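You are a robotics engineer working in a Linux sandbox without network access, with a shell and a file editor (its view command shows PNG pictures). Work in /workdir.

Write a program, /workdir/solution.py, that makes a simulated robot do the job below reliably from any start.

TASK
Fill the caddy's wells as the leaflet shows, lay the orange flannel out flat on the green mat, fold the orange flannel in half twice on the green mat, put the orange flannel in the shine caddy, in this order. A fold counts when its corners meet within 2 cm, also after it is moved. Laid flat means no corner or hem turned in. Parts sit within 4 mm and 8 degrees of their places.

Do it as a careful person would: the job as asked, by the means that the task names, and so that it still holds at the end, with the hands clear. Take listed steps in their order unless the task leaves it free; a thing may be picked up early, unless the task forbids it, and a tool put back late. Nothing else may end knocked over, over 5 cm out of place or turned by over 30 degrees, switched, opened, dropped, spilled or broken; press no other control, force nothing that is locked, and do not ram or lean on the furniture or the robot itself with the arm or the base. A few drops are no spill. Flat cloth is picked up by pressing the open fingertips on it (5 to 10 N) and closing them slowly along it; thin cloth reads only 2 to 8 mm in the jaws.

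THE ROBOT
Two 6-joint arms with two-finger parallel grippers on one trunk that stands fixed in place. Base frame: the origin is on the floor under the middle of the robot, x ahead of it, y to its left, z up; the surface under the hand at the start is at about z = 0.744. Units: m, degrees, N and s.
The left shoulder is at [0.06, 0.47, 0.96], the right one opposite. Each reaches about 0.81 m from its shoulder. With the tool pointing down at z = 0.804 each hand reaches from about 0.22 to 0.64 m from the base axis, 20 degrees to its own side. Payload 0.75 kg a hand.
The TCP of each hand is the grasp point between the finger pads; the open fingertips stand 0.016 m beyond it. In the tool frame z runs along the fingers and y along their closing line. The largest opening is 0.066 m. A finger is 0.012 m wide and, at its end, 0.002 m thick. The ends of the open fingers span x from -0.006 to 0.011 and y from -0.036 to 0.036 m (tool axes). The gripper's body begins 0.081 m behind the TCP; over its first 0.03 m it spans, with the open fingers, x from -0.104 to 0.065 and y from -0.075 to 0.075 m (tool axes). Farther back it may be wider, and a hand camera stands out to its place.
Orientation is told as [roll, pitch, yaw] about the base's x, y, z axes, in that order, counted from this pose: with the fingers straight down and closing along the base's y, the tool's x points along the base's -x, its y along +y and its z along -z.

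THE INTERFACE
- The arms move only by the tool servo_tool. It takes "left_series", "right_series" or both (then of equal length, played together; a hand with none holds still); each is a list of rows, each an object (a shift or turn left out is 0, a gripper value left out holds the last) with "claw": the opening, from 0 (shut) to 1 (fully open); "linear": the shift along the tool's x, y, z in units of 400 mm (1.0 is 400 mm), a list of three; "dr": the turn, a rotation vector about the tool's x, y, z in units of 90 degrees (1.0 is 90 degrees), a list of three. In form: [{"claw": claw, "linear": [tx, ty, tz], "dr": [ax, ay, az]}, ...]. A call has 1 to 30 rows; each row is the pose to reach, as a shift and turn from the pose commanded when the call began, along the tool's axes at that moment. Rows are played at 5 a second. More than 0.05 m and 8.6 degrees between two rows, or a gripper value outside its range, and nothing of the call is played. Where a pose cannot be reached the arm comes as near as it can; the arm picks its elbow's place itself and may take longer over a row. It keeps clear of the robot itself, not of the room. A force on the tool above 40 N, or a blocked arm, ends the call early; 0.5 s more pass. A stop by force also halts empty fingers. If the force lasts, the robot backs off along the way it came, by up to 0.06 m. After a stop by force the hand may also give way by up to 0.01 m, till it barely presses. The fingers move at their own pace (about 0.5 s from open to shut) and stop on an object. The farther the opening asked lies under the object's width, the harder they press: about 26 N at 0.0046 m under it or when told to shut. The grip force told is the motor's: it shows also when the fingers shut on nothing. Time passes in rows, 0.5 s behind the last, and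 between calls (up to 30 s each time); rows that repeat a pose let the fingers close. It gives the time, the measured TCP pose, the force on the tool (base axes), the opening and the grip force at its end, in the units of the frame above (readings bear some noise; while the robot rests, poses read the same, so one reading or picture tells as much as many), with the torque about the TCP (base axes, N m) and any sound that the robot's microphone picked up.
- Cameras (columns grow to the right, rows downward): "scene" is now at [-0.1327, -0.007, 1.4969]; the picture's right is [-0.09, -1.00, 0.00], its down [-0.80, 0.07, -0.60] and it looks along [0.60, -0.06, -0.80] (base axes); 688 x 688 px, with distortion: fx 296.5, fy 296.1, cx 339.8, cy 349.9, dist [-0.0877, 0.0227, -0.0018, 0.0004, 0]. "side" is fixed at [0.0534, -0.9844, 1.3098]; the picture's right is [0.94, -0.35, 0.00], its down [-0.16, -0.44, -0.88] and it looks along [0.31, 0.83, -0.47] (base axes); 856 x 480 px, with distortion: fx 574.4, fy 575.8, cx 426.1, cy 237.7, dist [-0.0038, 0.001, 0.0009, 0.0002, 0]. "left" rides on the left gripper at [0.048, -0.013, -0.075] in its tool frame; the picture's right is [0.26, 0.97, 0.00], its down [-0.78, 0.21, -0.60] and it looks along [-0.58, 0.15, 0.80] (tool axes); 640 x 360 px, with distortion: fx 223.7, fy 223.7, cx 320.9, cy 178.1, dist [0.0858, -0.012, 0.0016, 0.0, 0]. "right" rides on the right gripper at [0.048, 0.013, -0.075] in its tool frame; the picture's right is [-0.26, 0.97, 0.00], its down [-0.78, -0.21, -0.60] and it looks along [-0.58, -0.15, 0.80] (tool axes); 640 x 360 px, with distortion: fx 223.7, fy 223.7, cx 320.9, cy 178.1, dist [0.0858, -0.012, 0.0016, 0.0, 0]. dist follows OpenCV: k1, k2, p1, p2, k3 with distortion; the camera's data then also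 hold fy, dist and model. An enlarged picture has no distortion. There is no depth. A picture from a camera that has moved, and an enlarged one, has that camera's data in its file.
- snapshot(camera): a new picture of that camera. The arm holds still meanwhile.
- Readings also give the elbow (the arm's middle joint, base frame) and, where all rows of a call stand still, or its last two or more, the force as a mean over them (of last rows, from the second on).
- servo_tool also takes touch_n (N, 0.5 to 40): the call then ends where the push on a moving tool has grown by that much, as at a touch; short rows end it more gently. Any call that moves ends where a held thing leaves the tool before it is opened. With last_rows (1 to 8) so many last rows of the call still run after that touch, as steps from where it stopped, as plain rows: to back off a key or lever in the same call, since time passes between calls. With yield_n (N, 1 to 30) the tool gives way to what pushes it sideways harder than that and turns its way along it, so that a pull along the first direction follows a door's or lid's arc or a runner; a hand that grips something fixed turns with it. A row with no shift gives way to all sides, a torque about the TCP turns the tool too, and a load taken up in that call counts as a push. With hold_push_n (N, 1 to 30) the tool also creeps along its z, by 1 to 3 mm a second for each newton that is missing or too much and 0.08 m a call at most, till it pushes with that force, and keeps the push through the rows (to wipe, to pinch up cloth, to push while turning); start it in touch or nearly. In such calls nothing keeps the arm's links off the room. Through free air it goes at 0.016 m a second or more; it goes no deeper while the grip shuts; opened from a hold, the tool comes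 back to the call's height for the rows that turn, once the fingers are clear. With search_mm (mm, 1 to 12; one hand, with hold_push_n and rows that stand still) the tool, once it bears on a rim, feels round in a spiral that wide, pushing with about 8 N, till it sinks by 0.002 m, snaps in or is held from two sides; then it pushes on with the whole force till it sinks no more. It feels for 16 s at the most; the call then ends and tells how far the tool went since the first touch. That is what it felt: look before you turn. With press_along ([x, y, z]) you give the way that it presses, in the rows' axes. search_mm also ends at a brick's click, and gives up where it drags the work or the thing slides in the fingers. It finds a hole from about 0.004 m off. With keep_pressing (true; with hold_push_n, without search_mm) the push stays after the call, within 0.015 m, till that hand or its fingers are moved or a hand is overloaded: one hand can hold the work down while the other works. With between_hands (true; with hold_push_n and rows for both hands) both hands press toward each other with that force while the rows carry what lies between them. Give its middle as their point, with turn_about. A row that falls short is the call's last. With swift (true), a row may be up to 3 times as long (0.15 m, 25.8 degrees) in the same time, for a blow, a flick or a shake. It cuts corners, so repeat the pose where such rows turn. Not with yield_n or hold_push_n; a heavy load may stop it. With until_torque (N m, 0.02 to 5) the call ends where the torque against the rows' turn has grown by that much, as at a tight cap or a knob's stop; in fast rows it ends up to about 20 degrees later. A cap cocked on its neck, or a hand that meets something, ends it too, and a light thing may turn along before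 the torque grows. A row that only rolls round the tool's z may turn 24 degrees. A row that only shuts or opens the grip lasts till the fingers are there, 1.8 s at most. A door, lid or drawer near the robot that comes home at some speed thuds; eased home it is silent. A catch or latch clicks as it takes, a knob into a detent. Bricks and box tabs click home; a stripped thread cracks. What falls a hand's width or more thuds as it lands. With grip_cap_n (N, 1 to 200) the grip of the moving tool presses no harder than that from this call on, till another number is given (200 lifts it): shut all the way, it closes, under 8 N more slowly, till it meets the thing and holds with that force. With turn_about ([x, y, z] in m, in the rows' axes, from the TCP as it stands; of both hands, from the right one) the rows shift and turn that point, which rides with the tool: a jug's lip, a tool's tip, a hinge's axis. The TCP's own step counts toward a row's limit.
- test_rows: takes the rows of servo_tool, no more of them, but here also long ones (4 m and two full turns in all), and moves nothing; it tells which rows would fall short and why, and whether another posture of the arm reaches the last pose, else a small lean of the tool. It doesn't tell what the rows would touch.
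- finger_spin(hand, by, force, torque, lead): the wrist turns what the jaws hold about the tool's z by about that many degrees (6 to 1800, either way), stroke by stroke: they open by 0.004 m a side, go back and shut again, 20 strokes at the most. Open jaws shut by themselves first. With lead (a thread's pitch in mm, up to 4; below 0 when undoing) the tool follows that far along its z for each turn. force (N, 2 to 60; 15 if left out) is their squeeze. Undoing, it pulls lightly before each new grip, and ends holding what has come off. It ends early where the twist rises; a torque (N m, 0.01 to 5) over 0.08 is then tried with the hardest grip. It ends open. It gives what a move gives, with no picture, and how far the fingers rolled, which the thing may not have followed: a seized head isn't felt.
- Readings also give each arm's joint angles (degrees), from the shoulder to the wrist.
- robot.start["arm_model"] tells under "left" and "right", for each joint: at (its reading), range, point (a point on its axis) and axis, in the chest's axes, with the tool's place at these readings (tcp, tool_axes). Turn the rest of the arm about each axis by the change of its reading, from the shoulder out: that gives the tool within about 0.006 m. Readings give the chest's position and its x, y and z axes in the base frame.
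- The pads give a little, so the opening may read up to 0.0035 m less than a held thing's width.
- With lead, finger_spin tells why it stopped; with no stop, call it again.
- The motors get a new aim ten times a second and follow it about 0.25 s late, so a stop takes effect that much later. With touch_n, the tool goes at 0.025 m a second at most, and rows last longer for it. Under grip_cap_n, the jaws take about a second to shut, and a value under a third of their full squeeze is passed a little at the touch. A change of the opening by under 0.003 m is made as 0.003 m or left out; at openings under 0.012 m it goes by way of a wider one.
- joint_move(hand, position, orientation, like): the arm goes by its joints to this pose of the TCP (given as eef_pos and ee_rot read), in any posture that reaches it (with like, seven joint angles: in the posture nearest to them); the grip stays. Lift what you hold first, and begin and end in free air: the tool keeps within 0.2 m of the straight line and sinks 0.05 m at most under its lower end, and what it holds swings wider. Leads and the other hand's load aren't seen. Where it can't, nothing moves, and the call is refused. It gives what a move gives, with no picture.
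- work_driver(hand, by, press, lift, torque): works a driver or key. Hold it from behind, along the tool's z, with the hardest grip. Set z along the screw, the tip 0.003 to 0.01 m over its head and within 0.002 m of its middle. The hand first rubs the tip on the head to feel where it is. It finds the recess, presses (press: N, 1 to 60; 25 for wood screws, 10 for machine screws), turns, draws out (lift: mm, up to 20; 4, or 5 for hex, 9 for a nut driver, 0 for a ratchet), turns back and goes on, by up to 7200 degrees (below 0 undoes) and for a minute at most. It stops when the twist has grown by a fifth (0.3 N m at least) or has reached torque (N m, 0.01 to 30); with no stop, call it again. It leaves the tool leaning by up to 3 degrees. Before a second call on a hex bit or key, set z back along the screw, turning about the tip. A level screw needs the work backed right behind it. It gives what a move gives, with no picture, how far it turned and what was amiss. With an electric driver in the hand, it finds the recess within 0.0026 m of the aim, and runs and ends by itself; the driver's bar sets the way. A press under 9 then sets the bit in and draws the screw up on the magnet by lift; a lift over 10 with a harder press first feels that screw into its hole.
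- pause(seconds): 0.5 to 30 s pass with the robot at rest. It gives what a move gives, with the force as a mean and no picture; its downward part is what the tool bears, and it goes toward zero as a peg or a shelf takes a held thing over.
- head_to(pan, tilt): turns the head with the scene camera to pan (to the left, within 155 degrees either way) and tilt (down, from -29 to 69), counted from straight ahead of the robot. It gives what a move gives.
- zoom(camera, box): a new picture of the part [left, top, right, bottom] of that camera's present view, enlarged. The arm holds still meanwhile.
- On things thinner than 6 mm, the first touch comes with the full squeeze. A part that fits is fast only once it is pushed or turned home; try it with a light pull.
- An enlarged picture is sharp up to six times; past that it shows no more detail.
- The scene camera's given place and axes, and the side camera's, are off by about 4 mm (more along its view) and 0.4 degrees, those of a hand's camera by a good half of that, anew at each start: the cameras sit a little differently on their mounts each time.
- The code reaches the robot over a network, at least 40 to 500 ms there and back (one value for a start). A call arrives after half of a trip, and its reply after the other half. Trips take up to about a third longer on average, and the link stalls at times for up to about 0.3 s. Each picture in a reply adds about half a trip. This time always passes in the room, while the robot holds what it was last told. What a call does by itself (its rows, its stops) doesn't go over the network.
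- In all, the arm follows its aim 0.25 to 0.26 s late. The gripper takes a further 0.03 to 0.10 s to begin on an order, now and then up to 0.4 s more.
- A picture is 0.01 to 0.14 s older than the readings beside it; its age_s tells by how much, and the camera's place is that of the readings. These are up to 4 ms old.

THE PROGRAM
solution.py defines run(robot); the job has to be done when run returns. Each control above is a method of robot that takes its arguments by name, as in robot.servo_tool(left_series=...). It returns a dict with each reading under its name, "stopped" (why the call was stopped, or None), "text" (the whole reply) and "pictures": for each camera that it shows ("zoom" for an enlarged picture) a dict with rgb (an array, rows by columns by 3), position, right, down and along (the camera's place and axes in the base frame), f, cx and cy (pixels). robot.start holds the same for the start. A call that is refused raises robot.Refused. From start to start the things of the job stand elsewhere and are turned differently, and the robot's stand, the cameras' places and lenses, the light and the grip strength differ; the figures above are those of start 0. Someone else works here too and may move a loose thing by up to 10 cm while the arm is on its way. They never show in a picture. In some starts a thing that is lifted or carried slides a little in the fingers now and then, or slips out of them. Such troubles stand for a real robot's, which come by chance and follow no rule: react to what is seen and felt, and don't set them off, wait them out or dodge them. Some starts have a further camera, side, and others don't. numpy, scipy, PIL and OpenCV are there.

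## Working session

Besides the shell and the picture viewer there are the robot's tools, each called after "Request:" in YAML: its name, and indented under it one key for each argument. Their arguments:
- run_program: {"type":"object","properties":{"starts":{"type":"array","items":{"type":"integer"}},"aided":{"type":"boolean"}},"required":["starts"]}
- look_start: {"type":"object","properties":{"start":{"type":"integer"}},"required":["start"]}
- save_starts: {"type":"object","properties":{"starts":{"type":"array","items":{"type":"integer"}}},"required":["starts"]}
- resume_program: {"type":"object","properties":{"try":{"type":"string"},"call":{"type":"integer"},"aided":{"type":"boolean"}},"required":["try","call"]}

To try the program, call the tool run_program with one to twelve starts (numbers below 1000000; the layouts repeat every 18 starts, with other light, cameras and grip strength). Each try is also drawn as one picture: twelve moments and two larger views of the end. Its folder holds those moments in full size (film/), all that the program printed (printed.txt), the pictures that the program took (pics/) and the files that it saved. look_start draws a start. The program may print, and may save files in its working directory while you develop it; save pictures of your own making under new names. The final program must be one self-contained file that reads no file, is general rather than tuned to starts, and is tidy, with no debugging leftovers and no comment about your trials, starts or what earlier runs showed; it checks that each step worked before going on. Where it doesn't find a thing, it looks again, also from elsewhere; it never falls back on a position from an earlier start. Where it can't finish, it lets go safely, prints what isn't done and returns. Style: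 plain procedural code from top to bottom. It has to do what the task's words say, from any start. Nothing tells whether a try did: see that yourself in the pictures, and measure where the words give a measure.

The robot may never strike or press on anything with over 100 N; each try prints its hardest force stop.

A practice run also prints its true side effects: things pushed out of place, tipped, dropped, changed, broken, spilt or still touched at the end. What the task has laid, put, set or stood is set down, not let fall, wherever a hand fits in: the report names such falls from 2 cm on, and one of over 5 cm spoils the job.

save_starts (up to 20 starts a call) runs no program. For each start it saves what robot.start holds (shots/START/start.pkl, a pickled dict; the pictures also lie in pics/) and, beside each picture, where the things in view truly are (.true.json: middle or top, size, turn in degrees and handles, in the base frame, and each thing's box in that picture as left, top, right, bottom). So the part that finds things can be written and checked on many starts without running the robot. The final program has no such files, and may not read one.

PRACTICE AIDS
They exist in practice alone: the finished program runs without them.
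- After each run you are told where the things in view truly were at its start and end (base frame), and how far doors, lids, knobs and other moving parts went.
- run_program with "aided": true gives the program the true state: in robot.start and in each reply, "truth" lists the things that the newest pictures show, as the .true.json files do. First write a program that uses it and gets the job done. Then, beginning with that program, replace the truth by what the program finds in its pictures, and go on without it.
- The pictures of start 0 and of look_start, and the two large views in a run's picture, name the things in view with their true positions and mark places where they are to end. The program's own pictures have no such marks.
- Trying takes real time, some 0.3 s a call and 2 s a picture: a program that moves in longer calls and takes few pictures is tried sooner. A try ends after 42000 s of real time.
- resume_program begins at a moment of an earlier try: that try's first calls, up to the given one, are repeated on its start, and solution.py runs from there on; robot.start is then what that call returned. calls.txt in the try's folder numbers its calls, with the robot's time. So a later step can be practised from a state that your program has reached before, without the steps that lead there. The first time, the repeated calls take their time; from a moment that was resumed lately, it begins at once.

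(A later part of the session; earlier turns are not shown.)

```bash
cd /workdir && cat dev/20_survey.py dev/25_hands.py
```

```text
# ---------------------------------------------------------------- the mat and the caddy

BENCH_Z, MAT_Z, TRAY_Z, DECK_Z, WALL_Z = 0.740, 0.744, 0.746, 0.759, 0.770
MAT_HALF = 0.18
CADDY_HALF = np.array([0.1475, 0.125])
DECK_BACK = -0.06  # where the deck with the wells meets the tray, along the caddy
WELLS = np.array([[-0.1025, 0.083], [-0.1025, 0.020], [-0.1025, -0.037], [-0.1025, -0.095]])
WELL_RADII = np.array([0.029, 0.015, 0.023, 0.0175])
BENCH_LOW, BENCH_HIGH = (0.17, -0.75), (0.85, 0.80)  # the part of the bench that is searched


def log_colours(view, blur=0.8):
    return np.log(cv2.GaussianBlur(view["rgb"].astype(np.float32), (0, 0), blur) + 6)


def patches(mask, smallest):
    """The connected parts of a mask, largest first."""
    count, labels, stats, _ = cv2.connectedComponentsWithStats(mask.astype(np.uint8), connectivity=4)
    order = sorted(range(1, count), key=lambda k: -stats[k, cv2.CC_STAT_AREA])
    return [labels == k for k in order if stats[k, cv2.CC_STAT_AREA] >= smallest]


def opened(mask, size):
    kernel = cv2.getStructuringElement(cv2.MORPH_ELLIPSE, (size, size))
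    return cv2.morphologyEx(mask.astype(np.uint8), cv2.MORPH_OPEN, kernel) > 0


def filled(mask):
    outlines, _ = cv2.findContours(mask.astype(np.uint8), cv2.RETR_EXTERNAL, cv2.CHAIN_APPROX_SIMPLE)
    return cv2.drawContours(np.zeros(mask.shape, np.uint8), outlines, -1, 1, cv2.FILLED) > 0


def bench_colour(colours):
    """The most common pale, nearly grey colour among these."""
    colours = colours.reshape(-1, 3)
    grey = colours[(np.ptp(colours, axis=1) < 0.3) & (colours.mean(1) > np.median(colours.mean(1)) - 0.1)]
    return np.median(grey, axis=0)


def bench_seen(view):
    """The colour of the grey bench in a wide view."""
    pixels = project(view, level_grid((PLATFORM_X + 0.06, BENCH_LOW[1]), BENCH_HIGH, 0.005, BENCH_Z).reshape(-1, 3))
    return bench_colour(sample(log_colours(view), pixels[sample(free_of_fingers(view), pixels) > 0.99]))


def spot_mat(view):
    """The rough frame of the mat: a dark green square of the right size, whose near edge may be hidden."""
    cell = 0.003
    grid = level_grid(BENCH_LOW, BENCH_HIGH, cell, MAT_Z)
    colours = sample(log_colours(view), project(view, grid))
    tint = colours - bench_colour(colours)
    green = tint[..., 1] - (tint[..., 0] + tint[..., 2]) / 2
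    for patch in patches(opened((tint.mean(-1) < -0.25) & (green > 0.045), 5), 0.05 / cell ** 2):
        points = grid[patch]
        yaw = wrapped(math.radians(cv2.minAreaRect(points[:, :2].astype(np.float32))[2]), math.pi / 2)
        low, high = np.percentile(to_frame((0, 0, yaw), points), [0.5, 99.5], axis=0)
        if abs(high[1] - low[1] - 2 * MAT_HALF) < 0.04:
            middle = from_frame((0, 0, yaw), [high[0] - MAT_HALF, (low[1] + high[1]) / 2, 0])
            return np.array([middle[0], middle[1], yaw])
    return None


def spot_caddy(view):
    """The rough frame of the caddy: a wooden oblong of the right size, whose near edge may be hidden."""
    cell = 0.003
    grid = level_grid(BENCH_LOW, BENCH_HIGH, cell, DECK_Z)
    colours = sample(log_colours(view), project(view, grid))
    tint = colours - bench_colour(colours)
    wood = np.where((tint[..., 0] - tint[..., 1] > 0.15) & (tint[..., 0] - tint[..., 2] < 1.0), 1.0, -1.0)
    wood = np.float32(wood * (grid[..., 0] > hidden_before(view)))
    best, found = 0.4, None
    for yaw in np.radians(np.arange(-30, 31, 2)):
        offsets = level_grid((-70 * cell,) * 2, (70.5 * cell,) * 2, cell, 0.0)
        beyond = (np.abs(to_frame((0, 0, yaw), offsets)[..., :2]) - CADDY_HALF - (0.011, 0.008)).max(-1)
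        pattern = (-np.sign(beyond) * (np.abs(beyond) < 0.015)).astype(np.float32)
        scores = cv2.filter2D(wood, -1, pattern / np.abs(pattern).sum(), borderType=cv2.BORDER_CONSTANT)
        if scores.max() > best:
            best, found = scores.max(), np.r_[grid.reshape(-1, 3)[scores.argmax(), :2], yaw]
    return found


def box_outline(view, frame, half, top, count):
    """Points and outward normals, in its frame, along the outline that a low box shows against the bench."""
    eye = to_frame(frame, view["position"])
    points, normals = [], []
    for axis, sign in ((0, 1), (0, -1), (1, 1), (1, -1)):
        side = np.zeros((count, 3))
        side[:, axis] = sign * half[axis]
        side[:, 1 - axis] = np.linspace(-0.94, 0.94, count) * half[1 - axis]
        side[:, 2] = BENCH_Z if sign * eye[axis] > half[axis] else top(side)
        points.append(side)
        normals.append(np.tile(sign * np.eye(3)[axis], (count, 1)))
    return np.concatenate(points), np.concatenate(normals)


def ring(radius, count):
    normals = np.array([heading(angle) for angle in np.linspace(0, 2 * math.pi, count, endpoint=False)])
    return radius * normals, normals


def well_outlines(numbers):
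    rings = [ring(WELL_RADII[k], 28) for k in numbers]
    return (np.concatenate([points + np.r_[WELLS[k], DECK_Z] for k, (points, _) in zip(numbers, rings)]),
            np.concatenate([normals for _, normals in rings]))


# Points that enclose a finger, in tool axes, with y counted outward from its gripping face.
FINGER = np.array([[0.0095, -0.0015, 0.017], [-0.003, -0.0015, 0.017], [0.0095, 0.004, 0.017], [0.019, 0.026, -0.030],
                   [0.027, 0.025, -0.046], [0.025, 0.026, -0.058], [0.024, -0.001, -0.050], [-0.024, -0.001, -0.056],
                   [-0.024, 0.045, -0.060], [0.010, 0.045, -0.060]])


def free_of_fingers(view):
    """A mask of the pixels that the camera's own hand does not cover."""
    mask = np.ones(view["rgb"].shape[:2], np.float32)
    mask[:2], mask[-2:], mask[:, :2], mask[:, -2:] = 0, 0, 0, 0
    if "hand" in view:
        for sign in (1, -1):
            pixels = project(in_tool_frame(view), (FINGER + [0, view["opening"] / 2, 0]) * [1, sign, 1])
            cv2.fillConvexPoly(mask, cv2.convexHull(np.round(pixels).astype(np.int32)), 0)
    return mask


def find_edges(view, points, normals, reach, strength, free, tangents=None):
    """Searches across each outline point for its edge. Gives the points found, their pixels and pixel normals."""
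    colours = view.setdefault("colours", None)
    if colours is None:
        colours = view["colours"] = log_colours(view)
    tangents = np.cross(normals, UP) if tangents is None else tangents
    pixels = project(view, points)
    along = project(view, points + 0.0005 * tangents) - pixels
    across = along[:, ::-1] * [-1, 1] / (np.linalg.norm(along, axis=1, keepdims=True) + 1e-9)
    across *= np.sign(((project(view, points + 0.0005 * normals) - pixels) * across).sum(1, keepdims=True))
    offsets = np.arange(-reach - 2.0, reach + 2.1, 0.5)
    line = pixels[:, None] + offsets[None, :, None] * across[:, None]
    values, usable = sample(colours, line), sample(free, line) > 0.99
    usable = usable[:, :-8] & usable[:, 8:]
    scores = strength(values[:, :-8], values[:, 8:]) * usable
    steps = np.linalg.norm(np.exp(values[:, 5:-3]) - np.exp(values[:, 3:-5]), axis=-1) * (scores > 0)
    best = (steps * scores)[:, 1:-1].argmax(1) + 1
    before, peak, after = (steps[np.arange(len(points)), best + k] for k in (-1, 0, 1))
    shift = offsets[4:-4][best] + 0.25 * (before - after) / np.minimum(before - 2 * peak + after, -1e-6)
    ahead = (points - view["position"]) @ view["along"] > 0.02
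    good = ahead & (np.minimum(before, after) > 0) & (peak >= np.maximum(before, after)) & usable[:, len(offsets) // 2 - 4]
    return good, (pixels + shift[:, None] * across)[good], across[good]


def edge_misses(view, points, pixels, normals):
    return ((project(view, points) - pixels) * normals).sum(1)


def mat_edges(view, frame, reach, free):
    inside = project(view, from_frame(frame, level_grid((-0.14, -0.14), (0.15, 0.15), 0.01, MAT_Z).reshape(-1, 3)))
    inside = inside[sample(free, inside) > 0.99]
    if len(inside) < 10:
        return np.zeros((0, 3)), np.zeros((0, 2)), np.zeros((0, 2))
    mat = np.median(sample(log_colours(view), inside), axis=0)

    def strength(inner, outer):
        tint = inner - mat
        like_mat = (np.ptp(tint, axis=-1) < 0.14) & (tint[..., 0] - tint[..., 1] < 0.075) & (np.abs(tint.mean(-1)) < 0.5)
        step = outer - inner
        like_bench = (np.ptp(step, axis=-1) < 0.4) & ((outer - mat).mean(-1) < 0.95)
        return np.clip(step.mean(-1) - 0.1, 0, 0.3) * like_mat * like_bench

    points, normals = box_outline(view, frame, (MAT_HALF, MAT_HALF), lambda side: MAT_Z, 36)
    shown = from_frame(frame, points)[:, 0] > hidden_before(view)
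    points, normals = points[shown], normals[shown]
    good, pixels, across = find_edges(view, from_frame(frame, points), from_frame((0, 0, frame[2]), normals), reach,
                                      strength, free)
    return points[good], pixels, across


def hidden_before(view, z=BENCH_Z):
    """What lies at this height and nearer than this x is hidden from the camera by the robot's stand."""
    eye = view["position"]
    beyond = (PLATFORM_X - eye[0]) * (PLATFORM_Z - z) / max(eye[2] - PLATFORM_Z, 0.01)
    return PLATFORM_X + max(beyond, 0.0) + 0.012


def caddy_edges(view, frame, reach, free, wells):
    def wood_to_bench(inner, outer):
        step = outer - inner
        return np.clip(step[..., 2] - step[..., 0] - 0.25, 0, 0.4) * (step[..., 2] > 0.1)

    def well_to_wood(inner, outer):
        return np.clip(outer[..., 0] - inner[..., 0] - 0.15, 0, 0.4) * (outer[..., 0] - outer[..., 2] > 0.25)

    parts = [(box_outline(view, frame, CADDY_HALF, lambda side: np.where(side[:, 0] > DECK_BACK, WALL_Z, DECK_Z), 26),
              wood_to_bench)]
    if wells:
        parts.append((well_outlines(wells), well_to_wood))
    found = []
    for (points, normals), strength in parts:
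        good, pixels, across = find_edges(view, from_frame(frame, points), from_frame((0, 0, frame[2]), normals),
                                          reach, strength, free)
        found.append((points[good], pixels, across))
    return [np.concatenate(column) for column in zip(*found)]


def corners_of(frame, half, z):
    return from_frame(frame, [[a * half[0], b * half[1], z] for a, b in ((1, 1), (-1, 1), (-1, -1), (1, -1))])


def survey():
    """Finds the mat and the caddy, and from their shapes the errors of the scene camera's given place."""
    for attempt in range(3):
        view = scene_view()
        mat, caddy = spot_mat(view), spot_caddy(view)
        if mat is not None and caddy is not None:
            break
        command("head_to", pan=(-12.0, 12.0, 0.0)[attempt], tilt=55.0)
    else:
        raise Trouble("the mat or the caddy was not found")
    views = [scene_zoom(corners_of(mat, (MAT_HALF + 0.03, MAT_HALF + 0.03), MAT_Z)),
             scene_zoom(corners_of(caddy, CADDY_HALF + 0.03, DECK_Z))]
    fit_survey(views, mat, caddy)


def fit_survey(views, mat, caddy):
    spread = np.r_[[0.005] * 3, [0.007] * 3]
    guess = np.r_[np.zeros(6), mat, caddy]
    for reach in (22, 10, 5, 4):
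        marks = []
        for view in views:
            seen, free = corrected_scene(view, guess[:6]), free_of_fingers(view)
            marks.append((view, mat_edges(seen, guess[6:9], reach, free),
                          caddy_edges(seen, guess[9:], reach, free, range(4) if reach < 20 else ())))

        def misses(x):
            return np.concatenate([edge_misses(corrected_scene(view, x[:6]), from_frame(frame, points), pixels, normals)
                                   for view, *both in marks
                                   for frame, (points, pixels, normals) in zip((x[6:9], x[9:]), both)]
                                  + [3 * x[:6] / spread])

        fit = least_squares(misses, guess, loss="soft_l1", f_scale=max(0.7, reach / 8), x_scale=0.005)
        guess = fit.x
    state["scene errors"], state["mat"], state["caddy"] = guess[:6], guess[6:9], guess[9:]
    return fit.fun[:-6]


def fit_caddy(view, frame, wells, reaches):
    """The frame of the caddy that fits its edges in a picture and how much higher it seems than it is, or None."""
    guess, free = np.r_[frame, 0.0], free_of_fingers(view)
    for reach in reaches:
        seen = dict(view, position=view["position"] - guess[3] * UP)
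        points, pixels, normals = caddy_edges(seen, guess[:3], reach, free, wells if reach < 20 else ())
        view["colours"] = seen["colours"]
        if len(points) < 15:
            return None
        fit = least_squares(lambda x: np.r_[edge_misses(view, from_frame(x, points) + x[3] * UP, pixels, normals),
                                            x[3] / 0.001, (x[:3] - frame) / [0.02, 0.02, 0.1]],
                            guess, loss="soft_l1", f_scale=max(0.7, reach / 8), x_scale=0.005)
        guess = fit.x
    return guess if np.sum(np.abs(fit.fun[:-4]) < 1.5) > 30 else None


def find_caddy(wells):
    """Finds the caddy anew, given the numbers of its empty wells. The hands must be out of the way."""
    for _ in range(3):
        rough = spot_caddy(scene_view())
        if rough is not None:
            found = fit_caddy(scene_zoom(corners_of(rough, CADDY_HALF + 0.03, DECK_Z)), rough, wells, (22, 10, 5, 4))
            if found is not None:
                state["caddy"] = found[:3]
                return
    raise Trouble("the caddy was not found")


# ---------------------------------------------------------------- calibrating the arms

# Poses from which each hand's camera sees the mat and the caddy: x and y from the mat's middle, z, facing, lean.
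LOOKOUTS = {
    "left": [(0.03, 0.30, 0.92, -10, 0), (-0.11, 0.32, 0.93, -40, 5), (0.0, 0.15, 0.89, -100, 10),
             (-0.03, 0.12, 0.90, -70, 5), (-0.20, 0.15, 0.91, -80, 25), (0.03, -0.08, 0.92, -60, 25),
             (-0.10, -0.07, 0.95, -30, 10), (-0.11, 0.01, 0.89, 30, 30)],
    "right": [(-0.10, -0.38, 0.89, 30, -5), (0.05, -0.41, 0.91, 110, 25), (-0.14, -0.16, 0.89, 100, 0),
              (0.0, 0.0, 0.90, 110, 10), (-0.07, -0.10, 0.89, 50, 10), (-0.03, 0.02, 0.94, 10, 0),
              (-0.03, 0.0, 0.90, -35, 10), (-0.12, -0.19, 0.89, -20, 25)]}


def lookout(hand, x, y, z, facing, lean):
    position = from_frame(state["mat"], [x, y, z])
    position[0] = max(position[0], PLATFORM_X + 0.05)
    out = outward(hand, position)
    axes = tool_axes(state["mat"][2] + math.radians(facing), out * math.radians(lean))
    for _ in range(30):
        if not within_reach(hand, position + 0.02 * out, axes):
            position = position - 0.01 * out
    return position, axes


# The outline of each open fingertip as the right hand's camera sees it, in the plane of the tips (tool x and y).
TIP_OUTLINES = ([(0.0028, 0.0454), (0.0074, 0.0333), (0.0073, 0.0319), (-0.0025, 0.0317), (-0.0161, 0.0363)],
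                [(0.0030, -0.0513), (0.0073, -0.0349), (0.0073, -0.0334), (-0.0020, -0.0332), (-0.0139, -0.0410)])


def tip_edges(view, reach):
    """Edge marks on the open fingertips, which show how the camera sits on its mount."""
    def dark_to_light(inner, outer):
        return np.clip((outer - inner).mean(-1) - 0.4, 0, 0.3)

    points, normals = [], []
    for outline in TIP_OUTLINES:
        corners = np.array([[x, -y * SIDE[view["hand"]], TIP] for x, y in outline])
        inside = corners[[0, 2, 3, 4]].mean(0) + [0, 0.003 * np.sign(corners[0, 1]), 0]
        for a, b in ((0, 1), (2, 3), (3, 4)):
            normal = unit(np.cross(corners[b] - corners[a], UP))
            for share in np.linspace(0.25, 0.75, 4):
                points.append(corners[a] + share * (corners[b] - corners[a]))
                normals.append(normal * np.sign(normal @ (points[-1] - inside)))
    points = np.array(points)
    good, pixels, across = find_edges(in_tool_frame(view), points, np.array(normals), reach, dark_to_light,
                                      np.ones(view["rgb"].shape[:2], np.float32))
    return points[good], pixels, across


# Expected sizes of: joint offsets, give under load, backlash, shift of the arm's foot, of the tool, of the camera,
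# and turn of the camera.
ERROR_SPREAD = np.r_[[0.03] * 6, 1e-4, 0.01, 0.01, 0.03, 0.03, 0.03, [1e-4] * 3, [0.004] * 3, [0.004] * 3, [0.001] * 3,
                     [0.0025] * 3, [0.003] * 3]


def fit_arm(views):
    """The errors of an arm's readings, from its camera's views of the mat, the caddy and its own fingertips."""
    guess = np.zeros(30)
    for reach in (34, 22, 12, 7, 4, 3):
        marks = []
        for view in views:
            seen = corrected_hand(view, guess * ERROR_SPREAD)
            free = free_of_fingers(seen)
            mat, caddy = mat_edges(seen, state["mat"], reach, free), caddy_edges(seen, state["caddy"], reach, free,
                                                                                 range(4) if reach < 8 else ())
            marks.append((view, (np.r_[from_frame(state["mat"], mat[0]), from_frame(state["caddy"], caddy[0])],
                                 np.r_[mat[1], caddy[1]], np.r_[mat[2], caddy[2]]), tip_edges(seen, min(reach, 9))))

        def misses(x):
            rows = [2 * x]
            for view, bench, tips in marks:
                seen = corrected_hand(view, x * ERROR_SPREAD)
                rows += [edge_misses(seen, *bench), edge_misses(in_tool_frame(seen), *tips)]
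            return np.concatenate(rows)

        fit = least_squares(misses, guess, loss="soft_l1" if reach > 20 else "cauchy", f_scale=max(1.5, reach / 5),
                            ftol=1e-4, max_nfev=25)
        guess = fit.x
    return guess * ERROR_SPREAD, fit.fun[30:]


def calibrate(hand):
    """Shows the mat and the caddy to a hand's camera from several poses and learns where the hand truly is."""
    views = []
    for attempt in range(3):
        for number, (x, y, z, facing, lean) in enumerate(LOOKOUTS[hand]):
            position, axes = lookout(hand, x, y, z + 0.02 * attempt, facing + 7 * attempt, lean)
            if number == 0:
                move(hand, at_height(position, 1.0), axes, step=0.045, swing=True)
            move(hand, position, axes, step=0.04, swing=True)
            views.append(hand_view(hand))
        errors, misses = fit_arm(views)
        if np.sum(np.abs(misses) < 1.5) > max(0.7 * len(misses), 45 * len(views)):
            state["errors"][hand] = errors
            state["goal"][hand] = hand_pose(hand)
            return
    raise Trouble(f"the {hand} hand's camera did not see the mat well enough")



# ---------------------------------------------------------------- placing the fingertips

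FINGERTIP = np.array([0.003, 0.0, TIP])  # midway between the ends of the fingers, in tool axes
# Points that enclose the gripper's body, the housing on its front and the camera on its back, in tool axes.
HAND_HULL = np.array([[x, y, z] for x in (-0.035, 0.035) for y in (-0.075, 0.075) for z in (-0.075, -0.15)]
                     + [[x, y, z] for x, z in ((-0.104, -0.081), (-0.13, -0.11), (-0.11, -0.15), (0.068, -0.06))
                        for y in (-0.028, 0.028)])


def tips_at(point, axes):
    return point - axes @ FINGERTIP, axes


def tips_of(hand):
    position, axes = hand_pose(hand)
    return position + axes @ FINGERTIP


def shifted(pose, shift):
    return pose[0] + shift, pose[1]


def level(vector):
    return unit(at_height(vector, 0.0))


def other(hand):
    return HANDS[hand == "left"]


def surface_at(point):
    if np.all(np.abs(to_frame(state["caddy"], point)[:2]) < CADDY_HALF):
        return at_height(point, TRAY_Z)
    return at_height(point, MAT_Z if np.all(np.abs(to_frame(state["mat"], point)[:2]) < MAT_HALF + 0.01) else BENCH_Z)


def is_free(hand, position, axes):
    """Whether a pose is within reach, with a little to spare, and clear of the robot's stand and the leaflet."""
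    hull = position + HAND_HULL @ axes.T
    beyond = to_frame(state["mat"], hull)[:, 0] - MAT_HALF - 0.5 * (hull[:, 2] - BENCH_Z)
    return bool(not np.any((hull[:, 0] < PLATFORM_X + 0.005) & (hull[:, 2] < PLATFORM_Z + 0.005))
                and not np.any((beyond > 0) & (hull[:, 2] < 1.03) & (hull[:, 1] < state["mat"][1] + 0.13))
                and within_reach(hand, position + 0.012 * outward(hand, position) - 0.01 * UP, axes))


def leaning(hand, point, facing, toward, leans, pitch=0.0):
    """The first free pose with the fingertips at a point, among those that lean toward a direction by these degrees."""
    for lean in leans:
        pose = tips_at(point, tool_axes(facing, np.radians(lean * toward + pitch * heading(facing))))
        if is_free(hand, *pose):
            return pose
    return None


def carrying(hand, point, facing, pitch=0.0, toward=None):
    """A free pose with the fingertips at a point, or as near it as there is one, leaning no more than it must."""
    home = at_height(SHOULDER[hand] + 0.35 * heading(-0.7 * SIDE[hand]), max(point[2], 0.9))
    for share in np.linspace(0, 1, 41):
        place = point + share * (home - point)
        pose = (leaning(hand, place, facing, outward(hand, place) if toward is None else toward, range(0, 75, 2), pitch)
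                or leaning(hand, place, facing, -heading(0), range(3, 31, 3), pitch))
        if pose is not None:
            return pose
    raise Trouble("a place is out of reach")


def apart(poses):
    """Whether the two hands are clear of each other in these poses."""
    hulls = [poses[hand][0] + HAND_HULL @ poses[hand][1].T for hand in HANDS]
    return any((hulls[0] @ heading(angle)).min() > (hulls[1] @ heading(angle)).max() for angle in np.arange(0, 3.2, 0.2))


def go(poses, shift=np.zeros(3), **options):
    return follow({hand: [shifted(pose, shift)] for hand, pose in poses.items()}, **options)


def goals(hands):
    return {hand: state["goal"][hand] for hand in hands}


def approach(poses, height=0.07):
    """Brings hands from where they are to a height over their poses, keeping well above the bench."""
    paths = {}
    for hand, pose in poses.items():
        above = shifted(pose, height * UP)
        on_way = blend(hand, state["goal"][hand], above, 0.6, True)
        paths[hand] = [(at_height(on_way[0], max(on_way[0][2], 0.93)), on_way[1]), above]
    follow(paths, step=0.045, swing=True)


def push_down(hands, push):
    """The options of a call in which the hands press straight down."""
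    down = np.zeros(3)
    for hand in hands:
        high, low = (pose_of(hand, readings_for(hand, *shifted(state["goal"][hand], z * UP))) for z in (0.0, -0.01))
        down += unit(low[0] - high[0]) @ state["aim"][hand][1]
    return {"hold_push_n": push, "press_along": unit(down).tolist()}


def facing_of(hand):
    return bearing(np.cross(state["goal"][hand][1][:, 1], UP))


def held_point(hand):
    position, axes = state["goal"][hand]
    return position + axes @ FINGERTIP
```

```bash
cd /workdir && cat dev/30_parts.py dev/dbg.py dev/e17.py dev/load.py dev/build.sh
```

```text
# ---------------------------------------------------------------- seeing the parts

# The parts in the order of the leaflet and of the wells. "grip" is the height of the fingertips over a part's foot,
# "band" a ring of one colour (foot, top, radius, colour), and "looks" lists rings (height, radius, colour): seen from
# above at a part's top, else from the side. Each ring with a "not" lies outside the part.
PARTS = [
    {"name": "wax tin", "radius": 0.028, "height": 0.027, "grip": 0.017, "band": (0.018, 0.0262, 0.028, "red"),
     "looks": [(0.027, 0.025, "red"), (0.027, 0.016, "red"), (0.022, 0.033, "not red")]},
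    {"name": "dauber", "radius": 0.014, "height": 0.078, "grip": 0.019, "band": (0.018, 0.027, 0.014, "wood"),
     "looks": [(0.078, 0.005, "wood"), (0.060, 0.007, "wood"), (0.045, 0.006, "wood"), (0.026, 0.013, "wood"),
               (0.009, 0.013, "black"), (0.052, 0.012, "not wood")]},
    {"name": "cream jar", "radius": 0.022, "height": 0.048, "grip": 0.020, "band": (0.036, 0.0473, 0.021, "black"),
     "looks": [(0.048, 0.018, "black"), (0.048, 0.008, "black"), (0.030, 0.022, "cream"), (0.012, 0.022, "cream"),
               (0.046, 0.026, "not black")]},
    {"name": "edge dye bottle", "radius": 0.0165, "height": 0.075, "grip": 0.026,
     "band": (0.062, 0.0745, 0.0118, "black"),
     "looks": [(0.075, 0.009, "black"), (0.066, 0.0118, "black"), (0.053, 0.0165, "brown"), (0.035, 0.0165, "label"),
               (0.012, 0.0165, "label"), (0.074, 0.017, "not black")]}]


def between(values, low, high):
    return np.clip((values - low) / (high - low), 0, 1)


def likeness(colours, bench, name):
    """How much colours look like a named one, from 0 to 1."""
    if name.startswith("not "):
        return 1 - likeness(colours, bench, name[4:])
    red, green, blue = np.moveaxis(colours - bench, -1, 0)
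    light, rosy, warm = (red + green + blue) / 3, red - green, red - blue
    brown = between(rosy, 0.15, 0.35) * between(light, -0.2, -0.45)
    return {"red": between(rosy, 0.6, 0.9) * between(green - blue, 0.5, 0.3),
            "wood": between(warm, 0.3, 0.5) * between(warm, 1.15, 0.95) * between(rosy, 0.6, 0.45)
            * between(light, -0.6, -0.4),
            "black": between(light, -0.25, -0.5) * between(np.abs(rosy), 0.3, 0.15),
            "cream": between(light + 2 * warm, 0.15, 0.4) * between(warm, 0.45, 0.3),
            "brown": brown, "label": np.maximum(brown, between(warm, 0.05, 0.14) * between(warm, 0.5, 0.35))}[name]


def spot_part(view, part, low, high, foot=BENCH_Z):
    """Where a part stands between two corners of the bench, or None."""
    colours = log_colours(view)
    places = level_grid(low, high, 0.003, foot).reshape(-1, 3)
    toward = at_height(view["position"], foot) - places
    facing = np.arctan2(toward[:, 1], toward[:, 0])
    scores = np.zeros(len(places))
    for height, radius, name in part["looks"]:
        angles = (range(0, 360, 45) if height == part["height"] else (-100, -80, 80, 100) if name.startswith("not")
                  else (-50, -25, 0, 25, 50))
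        turned = facing[:, None] + np.radians(angles)
        points = places[:, None] + np.stack([radius * np.cos(turned), radius * np.sin(turned), height + 0 * turned], -1)
        like = sample(likeness(colours, state["bench"], name) + 1e-3, project(view, points)).mean(1)
        hidden = places[:, 0] - radius < hidden_before(view, foot + height)
        scores += np.log(0.1 + 0.9 * np.where(hidden, np.maximum(like, 0.4), like)) / len(part["looks"])
    state["score"] = math.exp(scores.max())
    return places[scores.argmax()] if scores.max() > math.log(0.5) else None


def fit_part(view, part, place, reaches):
    """Where a part's foot is, from the outline of its band in a close picture; None if it isn't near that place."""
    foot, top, radius, name = part["band"]
    free = free_of_fingers(view)

    def strength(inner, outer):
        return np.maximum(likeness(inner, state["bench"], name) - likeness(outer, state["bench"], name) - 0.3, 0)

    for reach in reaches:
        points, normals = ring(radius, 48)
        points[:, 2] = np.where(normals @ (view["position"] - place) > radius, foot, top)
        good, pixels, across = find_edges(view, place + points, normals, reach, strength, free)
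        if good.sum() < 12:
            return None
        fit = least_squares(lambda x: edge_misses(view, at_height(x, place[2]) + points[good], pixels, across),
                            place[:2], loss="cauchy", f_scale=max(1.0, reach / 5), x_scale=0.002)
        place = at_height(fit.x, place[2])
    state["fit"] = (good.sum(), np.sum(np.abs(fit.fun) < 2), np.median(np.abs(fit.fun)))
    return place if np.sum(np.abs(fit.fun) < 2) >= 16 else None


def look_at_parts(parts):
    """Where these parts stand on the bench, and the things that the fingers must keep off: x, y, radius and top."""
    low, high = np.array([PLATFORM_X + 0.02, -0.14]), np.array([0.62, state["mat"][1] + 0.57])
    for _ in range(3):
        wide = scene_view()
        state["bench"] = bench_seen(wide)
        view = scene_zoom(corners_of(np.r_[(low + high) / 2, 0], (high - low) / 2, BENCH_Z + 0.03))
        places = [spot_part(view, part, low, high) for part in parts]
        if places[0] is not None:
            things = [np.r_[place[:2], part["radius"], BENCH_Z + part["height"]]
                      for part, place in zip(parts[1:], places[1:]) if place is not None]
            heap = map_flannel(wide, BENCH_LOW, BENCH_HIGH, 0.003)
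            if heap is not None:
                things += [np.r_[point[:2], 0.0, BENCH_Z + 0.03] for point in heap["grid"][heap["mask"]][::20]]
            return places[0], things
    raise Trouble(f"the {parts[0]['name']} was not found")


def close_look(hand, part, place):
    """Where a part under a hand stands, as the hand's camera sees it, or None."""
    view = hand_view(hand)
    state["bench"] = bench_seen(view)
    rough = spot_part(view, part, place[:2] - 0.012, place[:2] + 0.0121, place[2])
    return None if rough is None else fit_part(view, part, rough, (8, 4, 3))


# ---------------------------------------------------------------- filling the wells

CLEAR_Z = BENCH_Z + 0.095  # over the tallest part


def open_width(part):
    return min(2 * part["radius"] + 0.018, FULL_OPENING)


def holds(hand, part):
    return abs(opening(hand) - 2 * part["radius"] + 0.0015) < 0.005


def finger_room(part, place, facing, things):
    """How far the open fingers round a part stay from other things."""
    room = 0.015
    for x, y, radius, top in things:
        rise = top - place[2] - part["grip"]
        if rise > -0.005:
            along, across = np.abs(to_frame(np.r_[place[:2], facing], [x, y, 0])[:2])
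            room = min(room, np.hypot(max(along - 0.008 - 0.3 * rise, 0),
                                      max(across - open_width(part) / 2 - 0.004 - 0.55 * rise, 0)) - radius)
    return room


def grip_facing(hand, part, place, things):
    """The way to face that leaves the fingers most room, with the wrist rolled little."""
    natural = bearing(outward(hand, place))
    options = [(finger_room(part, place, natural + roll, things) - 0.002 * abs(roll), natural + roll)
               for roll in np.radians(np.arange(-90, 91, 10))
               if is_free(hand, *tips_at(place + part["grip"] * UP, tool_axes(natural + roll)))]
    return max(options)[1] if options else natural


def over(hand, point, axes):
    """The pose with the fingertips at a point, drawn toward the shoulder if the arm can't reach that."""
    position = tips_at(point, axes)[0]
    for _ in range(20):
        if not within_reach(hand, position, axes):
            position = position - 0.004 * outward(hand, position)
    return position, axes


def pick(hand, part, place, things):
    """Grips a standing part. Gives its foot's place in the tool's axes, or None with the hand up and open."""
    axes = tool_axes(grip_facing(hand, part, place, things))
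    set_jaws({hand: open_width(part)})
    approach({hand: over(hand, at_height(place, CLEAR_Z), axes)}, 0.0)
    for height in (part["height"] + 0.012, None):
        place = close_look(hand, part, place)
        log("CLOSE", hand, place, state["score"], state.get("fit"))
        if place is None:
            break
        if height is not None:
            move(hand, *tips_at(place + height * UP, axes), step=0.015)
            continue
        move(hand, *tips_at(at_height(place, held_point(hand)[2]), axes))
        settle([hand], 0.0015, 2)
        if move(hand, *tips_at(place + part["grip"] * UP, axes), step=0.01)["stopped"]:
            break
        settle([hand], 0.001, 2)
        set_jaws({hand: 0.0}, 2)
        position, axes = hand_pose(hand)
        show(hand, "gripped")
        if holds(hand, part):
            return (place - position) @ axes * [1, 0, 1]
        set_jaws({hand: open_width(part)})
    move(hand, *over(hand, at_height(held_point(hand), CLEAR_Z), axes), step=0.015)
    return None


def carry(hand, foot, points, axes, **options):
    """Takes a held part's foot through points."""
    return follow({hand: [over(hand, point + axes @ (FINGERTIP - foot), axes) for point in points]}, **options)


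def release(hand, part):
    set_jaws({hand: open_width(part)}, 2)
    move(hand, *over(hand, at_height(held_point(hand), CLEAR_Z + 0.01), state["goal"][hand][1]), step=0.015)


def stand_on_mat(hand, part, foot, spot, things):
    """Carries a held part over the others and stands it at a spot. False if it was lost on the way."""
    position, axes = state["goal"][hand]
    carry(hand, foot, [at_height(position + axes @ foot, CLEAR_Z)], axes, step=0.02)
    axes = tool_axes(grip_facing(hand, part, spot, things))
    if holds(hand, part):
        carry(hand, foot, [at_height(spot, CLEAR_Z)], axes, step=0.03)
    if holds(hand, part):
        carry(hand, foot, [spot + 0.015 * UP], axes, step=0.015)
        carry(hand, foot, [spot], axes, step=0.004)
    held = holds(hand, part)
    show(hand, "stood")
    release(hand, part)
    return held


def insert(number, foot):
    """Carries the part in the right hand to its well and sinks it in. Gives the well's place, or None."""
    part, hand = PARTS[number], "right"
    position, axes = state["goal"][hand]
    frame = np.r_[state["caddy"], 0.0]

    def well(z):
        return from_frame(frame, np.r_[WELLS[number], z + frame[3]])

    def foot_z():
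        position, axes = hand_pose(hand)
        return (position + axes @ foot)[2] - frame[3]

    carry(hand, foot, [at_height(position + axes @ foot, CLEAR_Z)], axes, step=0.02)
    axes = tool_axes(frame[2] + math.pi / 2)
    carry(hand, foot, [well(CLEAR_Z)], axes, step=0.03)
    for height, reaches in ((0.03, (16, 8, 4)), (0.006, (6, 3, 3))):
        carry(hand, foot, [well(DECK_Z + height)], axes, step=0.015)
        view = hand_view(hand)
        frame = fit_caddy(view, frame[:3], range(number, 4), reaches)
        log("CADDY", frame, state["caddy"], opening(hand))
        if frame is None or not holds(hand, part):
            return None
        seen = fit_part(view, part, view["tool"][0] + view["tool"][1] @ foot, (8, 4, 3))
        log("INHAND", foot, seen is not None and (seen - view["tool"][0]) @ view["tool"][1], state.get("fit"))
    carry(hand, foot, [well(DECK_Z + 0.004)], axes)
    settle([hand], 0.0005)
    show(hand, "over well")
    carry(hand, foot, [well(DECK_Z - 0.006)], axes, step=0.002)
    show(hand, "tried %.4f" % foot_z())
    if foot_z() > DECK_Z - 0.0035:
        reply = play({hand: [state["aim"][hand]] * 3}, search_mm=4, **push_down([hand], 6.0))
        log("SEARCH", reply["text"][:300].replace("\n", " "))
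        take_stock(hand)
    else:
        carry(hand, foot, [well(TRAY_Z)], axes, step=0.003)
    show(hand, "seated %.4f" % foot_z())
    return well(TRAY_Z) if foot_z() < DECK_Z - 0.007 else None


def fill_well(number):
    """The left hand stands a part on the mat, where the right hand takes it to its well."""
    part = PARTS[number]
    spot = np.array([max(0.32, state["mat"][0] - 0.14), -0.015, MAT_Z])
    place = None
    for _ in range(6):
        if place is None:
            park(HANDS)
            find_caddy(range(number, 4))
            place, things = look_at_parts(PARTS[number:])
            log("SEEN", part["name"], place, thing(part["name"])["centre"], state["caddy"])
        if np.linalg.norm((place - SHOULDER["right"])[:2]) > 0.57:
            foot = pick("left", part, surface_at(place), things)
            place = spot if foot is not None and stand_on_mat("left", part, foot, spot, things) else None
            if place is None:
                continue
            park(["left"])
        foot, place = pick("right", part, surface_at(place), things), None
        if foot is None:
            continue
        well = insert(number, foot)
        if well is None:
            reset_aim("right")
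            stand_on_mat("right", part, foot, spot, things)
            continue
        release("right", part)
        reset_aim("right")
        seen = close_look("right", part, well)
        log("CHECK", well, seen, state["score"], state["fit"], thing(part["name"]))
        if seen is not None and np.linalg.norm(seen - well) < 0.004:
            return
    raise Trouble(f"the {part['name']} is not in its well")


import pickle, time, copy, base64, zlib
CALLS = []
VIEWS = []
MARKS = {}
BASE = [0]
_command = command
def command(name, **arguments):
    try:
        reply = _command(name, **arguments)
    except state["robot"].Refused as e:
        log("REFUSED", name, str(e)[:200]); raise
    if reply.get("truth"):
        state.setdefault("truth", {}).update({t["name"]: t for t in reply["truth"]})
    CALLS.append((name, arguments, {k: v for k, v in reply.items() if k not in ("pictures",)}))
    if reply.get("stopped"): log("STOPPED", name, str(reply["stopped"])[:150])
    return reply
def _keep(f):
    def g(*a, **k):
        v = f(*a, **k); VIEWS.append((len(CALLS), dict({k: x for k, x in v.items() if k != "rgb"}, truth=dict(state.get("truth", {}))))); return v
    return g
hand_view, scene_zoom, scene_view = _keep(hand_view), _keep(scene_zoom), _keep(scene_view)
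def log(*a):
    with np.printoptions(precision=4, suppress=True, linewidth=250), open("log.txt", "a") as f:
        print(BASE[0] + len(CALLS), "t%.0f" % state["readings"]["clock"], *a, file=f)
def thing(name):
    return state.get("truth", {}).get(name) or [t for t in state["robot"].start["truth"] if t["name"] == name][0]
def show(hand, tag=""):
    p, R = hand_pose(hand); g, G = state["goal"][hand]; r = state["readings"]
    log(tag, hand, p, "miss", np.round((p - g) * 1000, 1), np.round(np.degrees(turn_between(G, R)), 1), "F", r[hand + "_wrist_force"], "w", r[hand + "_grip_width"], r[hand + "_finger_force"])
def _plain():
    s = {k: v for k, v in state.items() if k not in ("robot", "lens", "readings")}
    s["lens"] = dict({k: v for k, v in state["lens"].items() if k not in ("rgb", "colours")}, shape=state["lens"]["rgb"].shape)
    s["readings"] = {k: v for k, v in state["readings"].items() if k not in ("pictures", "text", "truth")}
    return copy.deepcopy(s)
def mark(name):
    MARKS[name] = (BASE[0] + len(CALLS), _plain()); log("MARK", name); dump()
def restore(robot):
    n, s = pickle.loads(zlib.decompress(base64.b64decode(SAVED)))
    BASE[0] = n; state.update(s); state["robot"] = robot
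    state["lens"]["rgb"] = np.zeros(state["lens"]["shape"], np.uint8)
    log("RESTORED", robot.start.get("clock"))
def dump():
    pickle.dump((CALLS, VIEWS, _plain()), open("log.pkl", "wb")); pickle.dump(MARKS, open("marks.pkl", "wb"))
def guarded(f):
    def run(robot):
        try:
            f(robot)
        except Exception:
            import traceback
            log(traceback.format_exc()); print(traceback.format_exc()[-400:])
        dump()
    return run
def prepare(robot):
    begin(robot)
    key = tuple(round(float(v), 2) for v in (state["lens"]["f"], state["lens"]["cx"]))
    known = [v for k, v in pickle.loads(zlib.decompress(base64.b64decode(CACHE))).items() if k[-2:] == key]
    park(HANDS)
    if known:
        state.update(known[0])
        for hand in HANDS: state["goal"][hand] = hand_pose(hand)
        log("cached calibration")
    else:
        survey()
        for hand in HANDS:
            calibrate(hand); park([hand])
        mark("calibrated")
def cloth(tag=""):
    t = thing("orange flannel"); c = np.array(t["own_corners"])
    log("CLOTH", tag, t["lies_open"], t["own_corners"], "top", t["top_z"], "sides", np.linalg.norm(c - np.roll(c, 1, 0), axis=1))
    return c + np.r_[state["mat"][:2] - thing("green mat")["top"][:2], 0]
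def look(tag, centre=None, r=0.22):
    m = state["mat"] if centre is None else centre
    scene_zoom(corners_of([m[0], m[1], 0], (r, r), MAT_Z if centre is None else centre[2]))
    return cloth(tag)
STYLE = {"walk": (0.32, 0.87), "push": 6, "stow": 0.045, "pitch": 10}
PEEK = set()
def pairs(c): return np.round(1000 * np.sort([np.linalg.norm(a - b) for i, a in enumerate(c) for b in c[:i]]))
def seen(tag):
    f = look_at_flannel(); VIEWS[-1][1]["tag"] = tag
    c = cloth("%s area %.3f sides %s gaps %s" % (tag, f["area"] / FLANNEL ** 2, np.round(f["sides"] * 1000), np.round(f["gaps"] * 1000))); mark(tag)
    log("PAIRS", pairs(c))
    return f, c
def peek(hands, tag):
    for hand in hands:
        if tag in ("push", "shut", "up", "laid", "opened", "swept"):
            r = state["readings"]; g = state["goal"][hand]
            log("  ", tag, hand, tips_of(hand), "miss", np.round((hand_pose(hand)[0] - g[0]) * 1000, 1), "lean %.0f" % math.degrees(math.acos(min(-g[1][2, 2], 1))), "Fz", r[hand + "_wrist_force"][2], "w", r[hand + "_grip_width"], r[hand + "_finger_force"])
        if tag in PEEK and tag not in ("hang", "laid"): hand_view(hand, (140, 30, 500, 270)); VIEWS[-1][1]["tag"] = "s " + tag + " " + hand
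    if tag in PEEK and tag in ("hang", "laid"):
        m = np.mean([tips_of(h) for h in hands], 0); m[2] = (m[2] + MAT_Z) / 2
        scene_zoom(corners_of([m[0], m[1], 0], (0.2, 0.2), m[2])); VIEWS[-1][1]["tag"] = "look " + tag; cloth(tag)

@guarded
def run(robot):
    prepare(robot)
    for number in range(4):
        fill_well(number); mark("well%d" % number)
    park(HANDS)
    scene_zoom(corners_of(state["caddy"], CADDY_HALF + 0.02, DECK_Z)); VIEWS[-1][1]["tag"] = "look end"
    mark("filled")
import glob, pickle, json, os, sys
for _f in sorted(glob.glob('/workdir/dev/[1-8][0-9]_*.py')): exec(compile(open(_f).read(), _f, 'exec'))
from PIL import Image
np.set_printoptions(precision=4, suppress=True, linewidth=220)
def saveim(p, a): Image.fromarray(np.clip(a, 0, 255).astype(np.uint8)).save(p)
def load_run(run):
    """calls, views (with rgb, 'call', 'file'), state"""
    calls, views, st = pickle.load(open(run + '/log.pkl', 'rb'))
    fs = [f for f in sorted(glob.glob(run + '/pics/*.png'), key=lambda f: int(os.path.basename(f).split('_')[0])) if not os.path.basename(f).startswith('000')]
    out = []; fs = fs[len(fs) - len(views):]
    for (k, v), f in zip(views, fs):
        v = dict(v); v['rgb'] = np.array(Image.open(f).convert('RGB')); v['call'] = k; v['file'] = f; v.pop('colours', None); out.append(v)
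    assert len(fs) == len(views), (len(fs), len(views))
    return calls, out, st
def truth_of(start):
    return {t['name']: t for t in json.load(open(f'/workdir/shots/{start % 18}/pics/000_scene.true.json'))['things']}
def num(run): return int(run.rstrip('/').split('start')[-1])
def tool_view(v):
    return placed(v, v['mount'][0], v['mount'][1])
def replay_aims(calls):
    """commanded pose per hand after each call (valid while no stops)"""
    aim={}; out=[]
    for name,args,rep in calls:
        if name=='joint_move':
            aim[args['hand']]=(np.array(args['position']),Rotation.from_euler('xyz',args['orientation'],degrees=True).as_matrix()@FINGERS_DOWN)
        if name=='servo_tool':
            for h in HANDS:
                if h+'_series' in args and h in aim:
                    r=args[h+'_series'][-1]; p,R=aim[h]
                    aim[h]=(p+R@np.array(r.get('linear',[0,0,0]))*.4, R@turn(np.array(r.get('dr',[0,0,0]))*math.pi/2))
                    if rep['stopped'] or 'hold_push_n' in args: aim.pop(h)
        out.append(dict(aim))
    return out
def rep_pose(rep,h):
    return np.array(rep[h+'_eef_pos']),Rotation.from_euler('xyz',rep[h+'_ee_rot'],degrees=True).as_matrix()@FINGERS_DOWN
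def jac(h,q):
    p,R=pose_of(h,q); J=np.zeros((6,6))
    for i in range(6):
        p2,R2=pose_of(h,q+np.eye(6)[i]*1e-5); J[:3,i]=(p2-p)/1e-5; J[3:,i]=turn_between(R,R2)/1e-5
    return J
#!/bin/bash
# build.sh exp.py -> dev build with logging; build.sh -> final
cd /workdir
if [ -n "$1" ]; then cat dev/[1-8][0-9]_*.py dev/dbg.py "$@" > solution.py; else cat dev/[1-9][0-9]_*.py > solution.py; fi
python3 -m py_compile solution.py && wc -l solution.py; date
```

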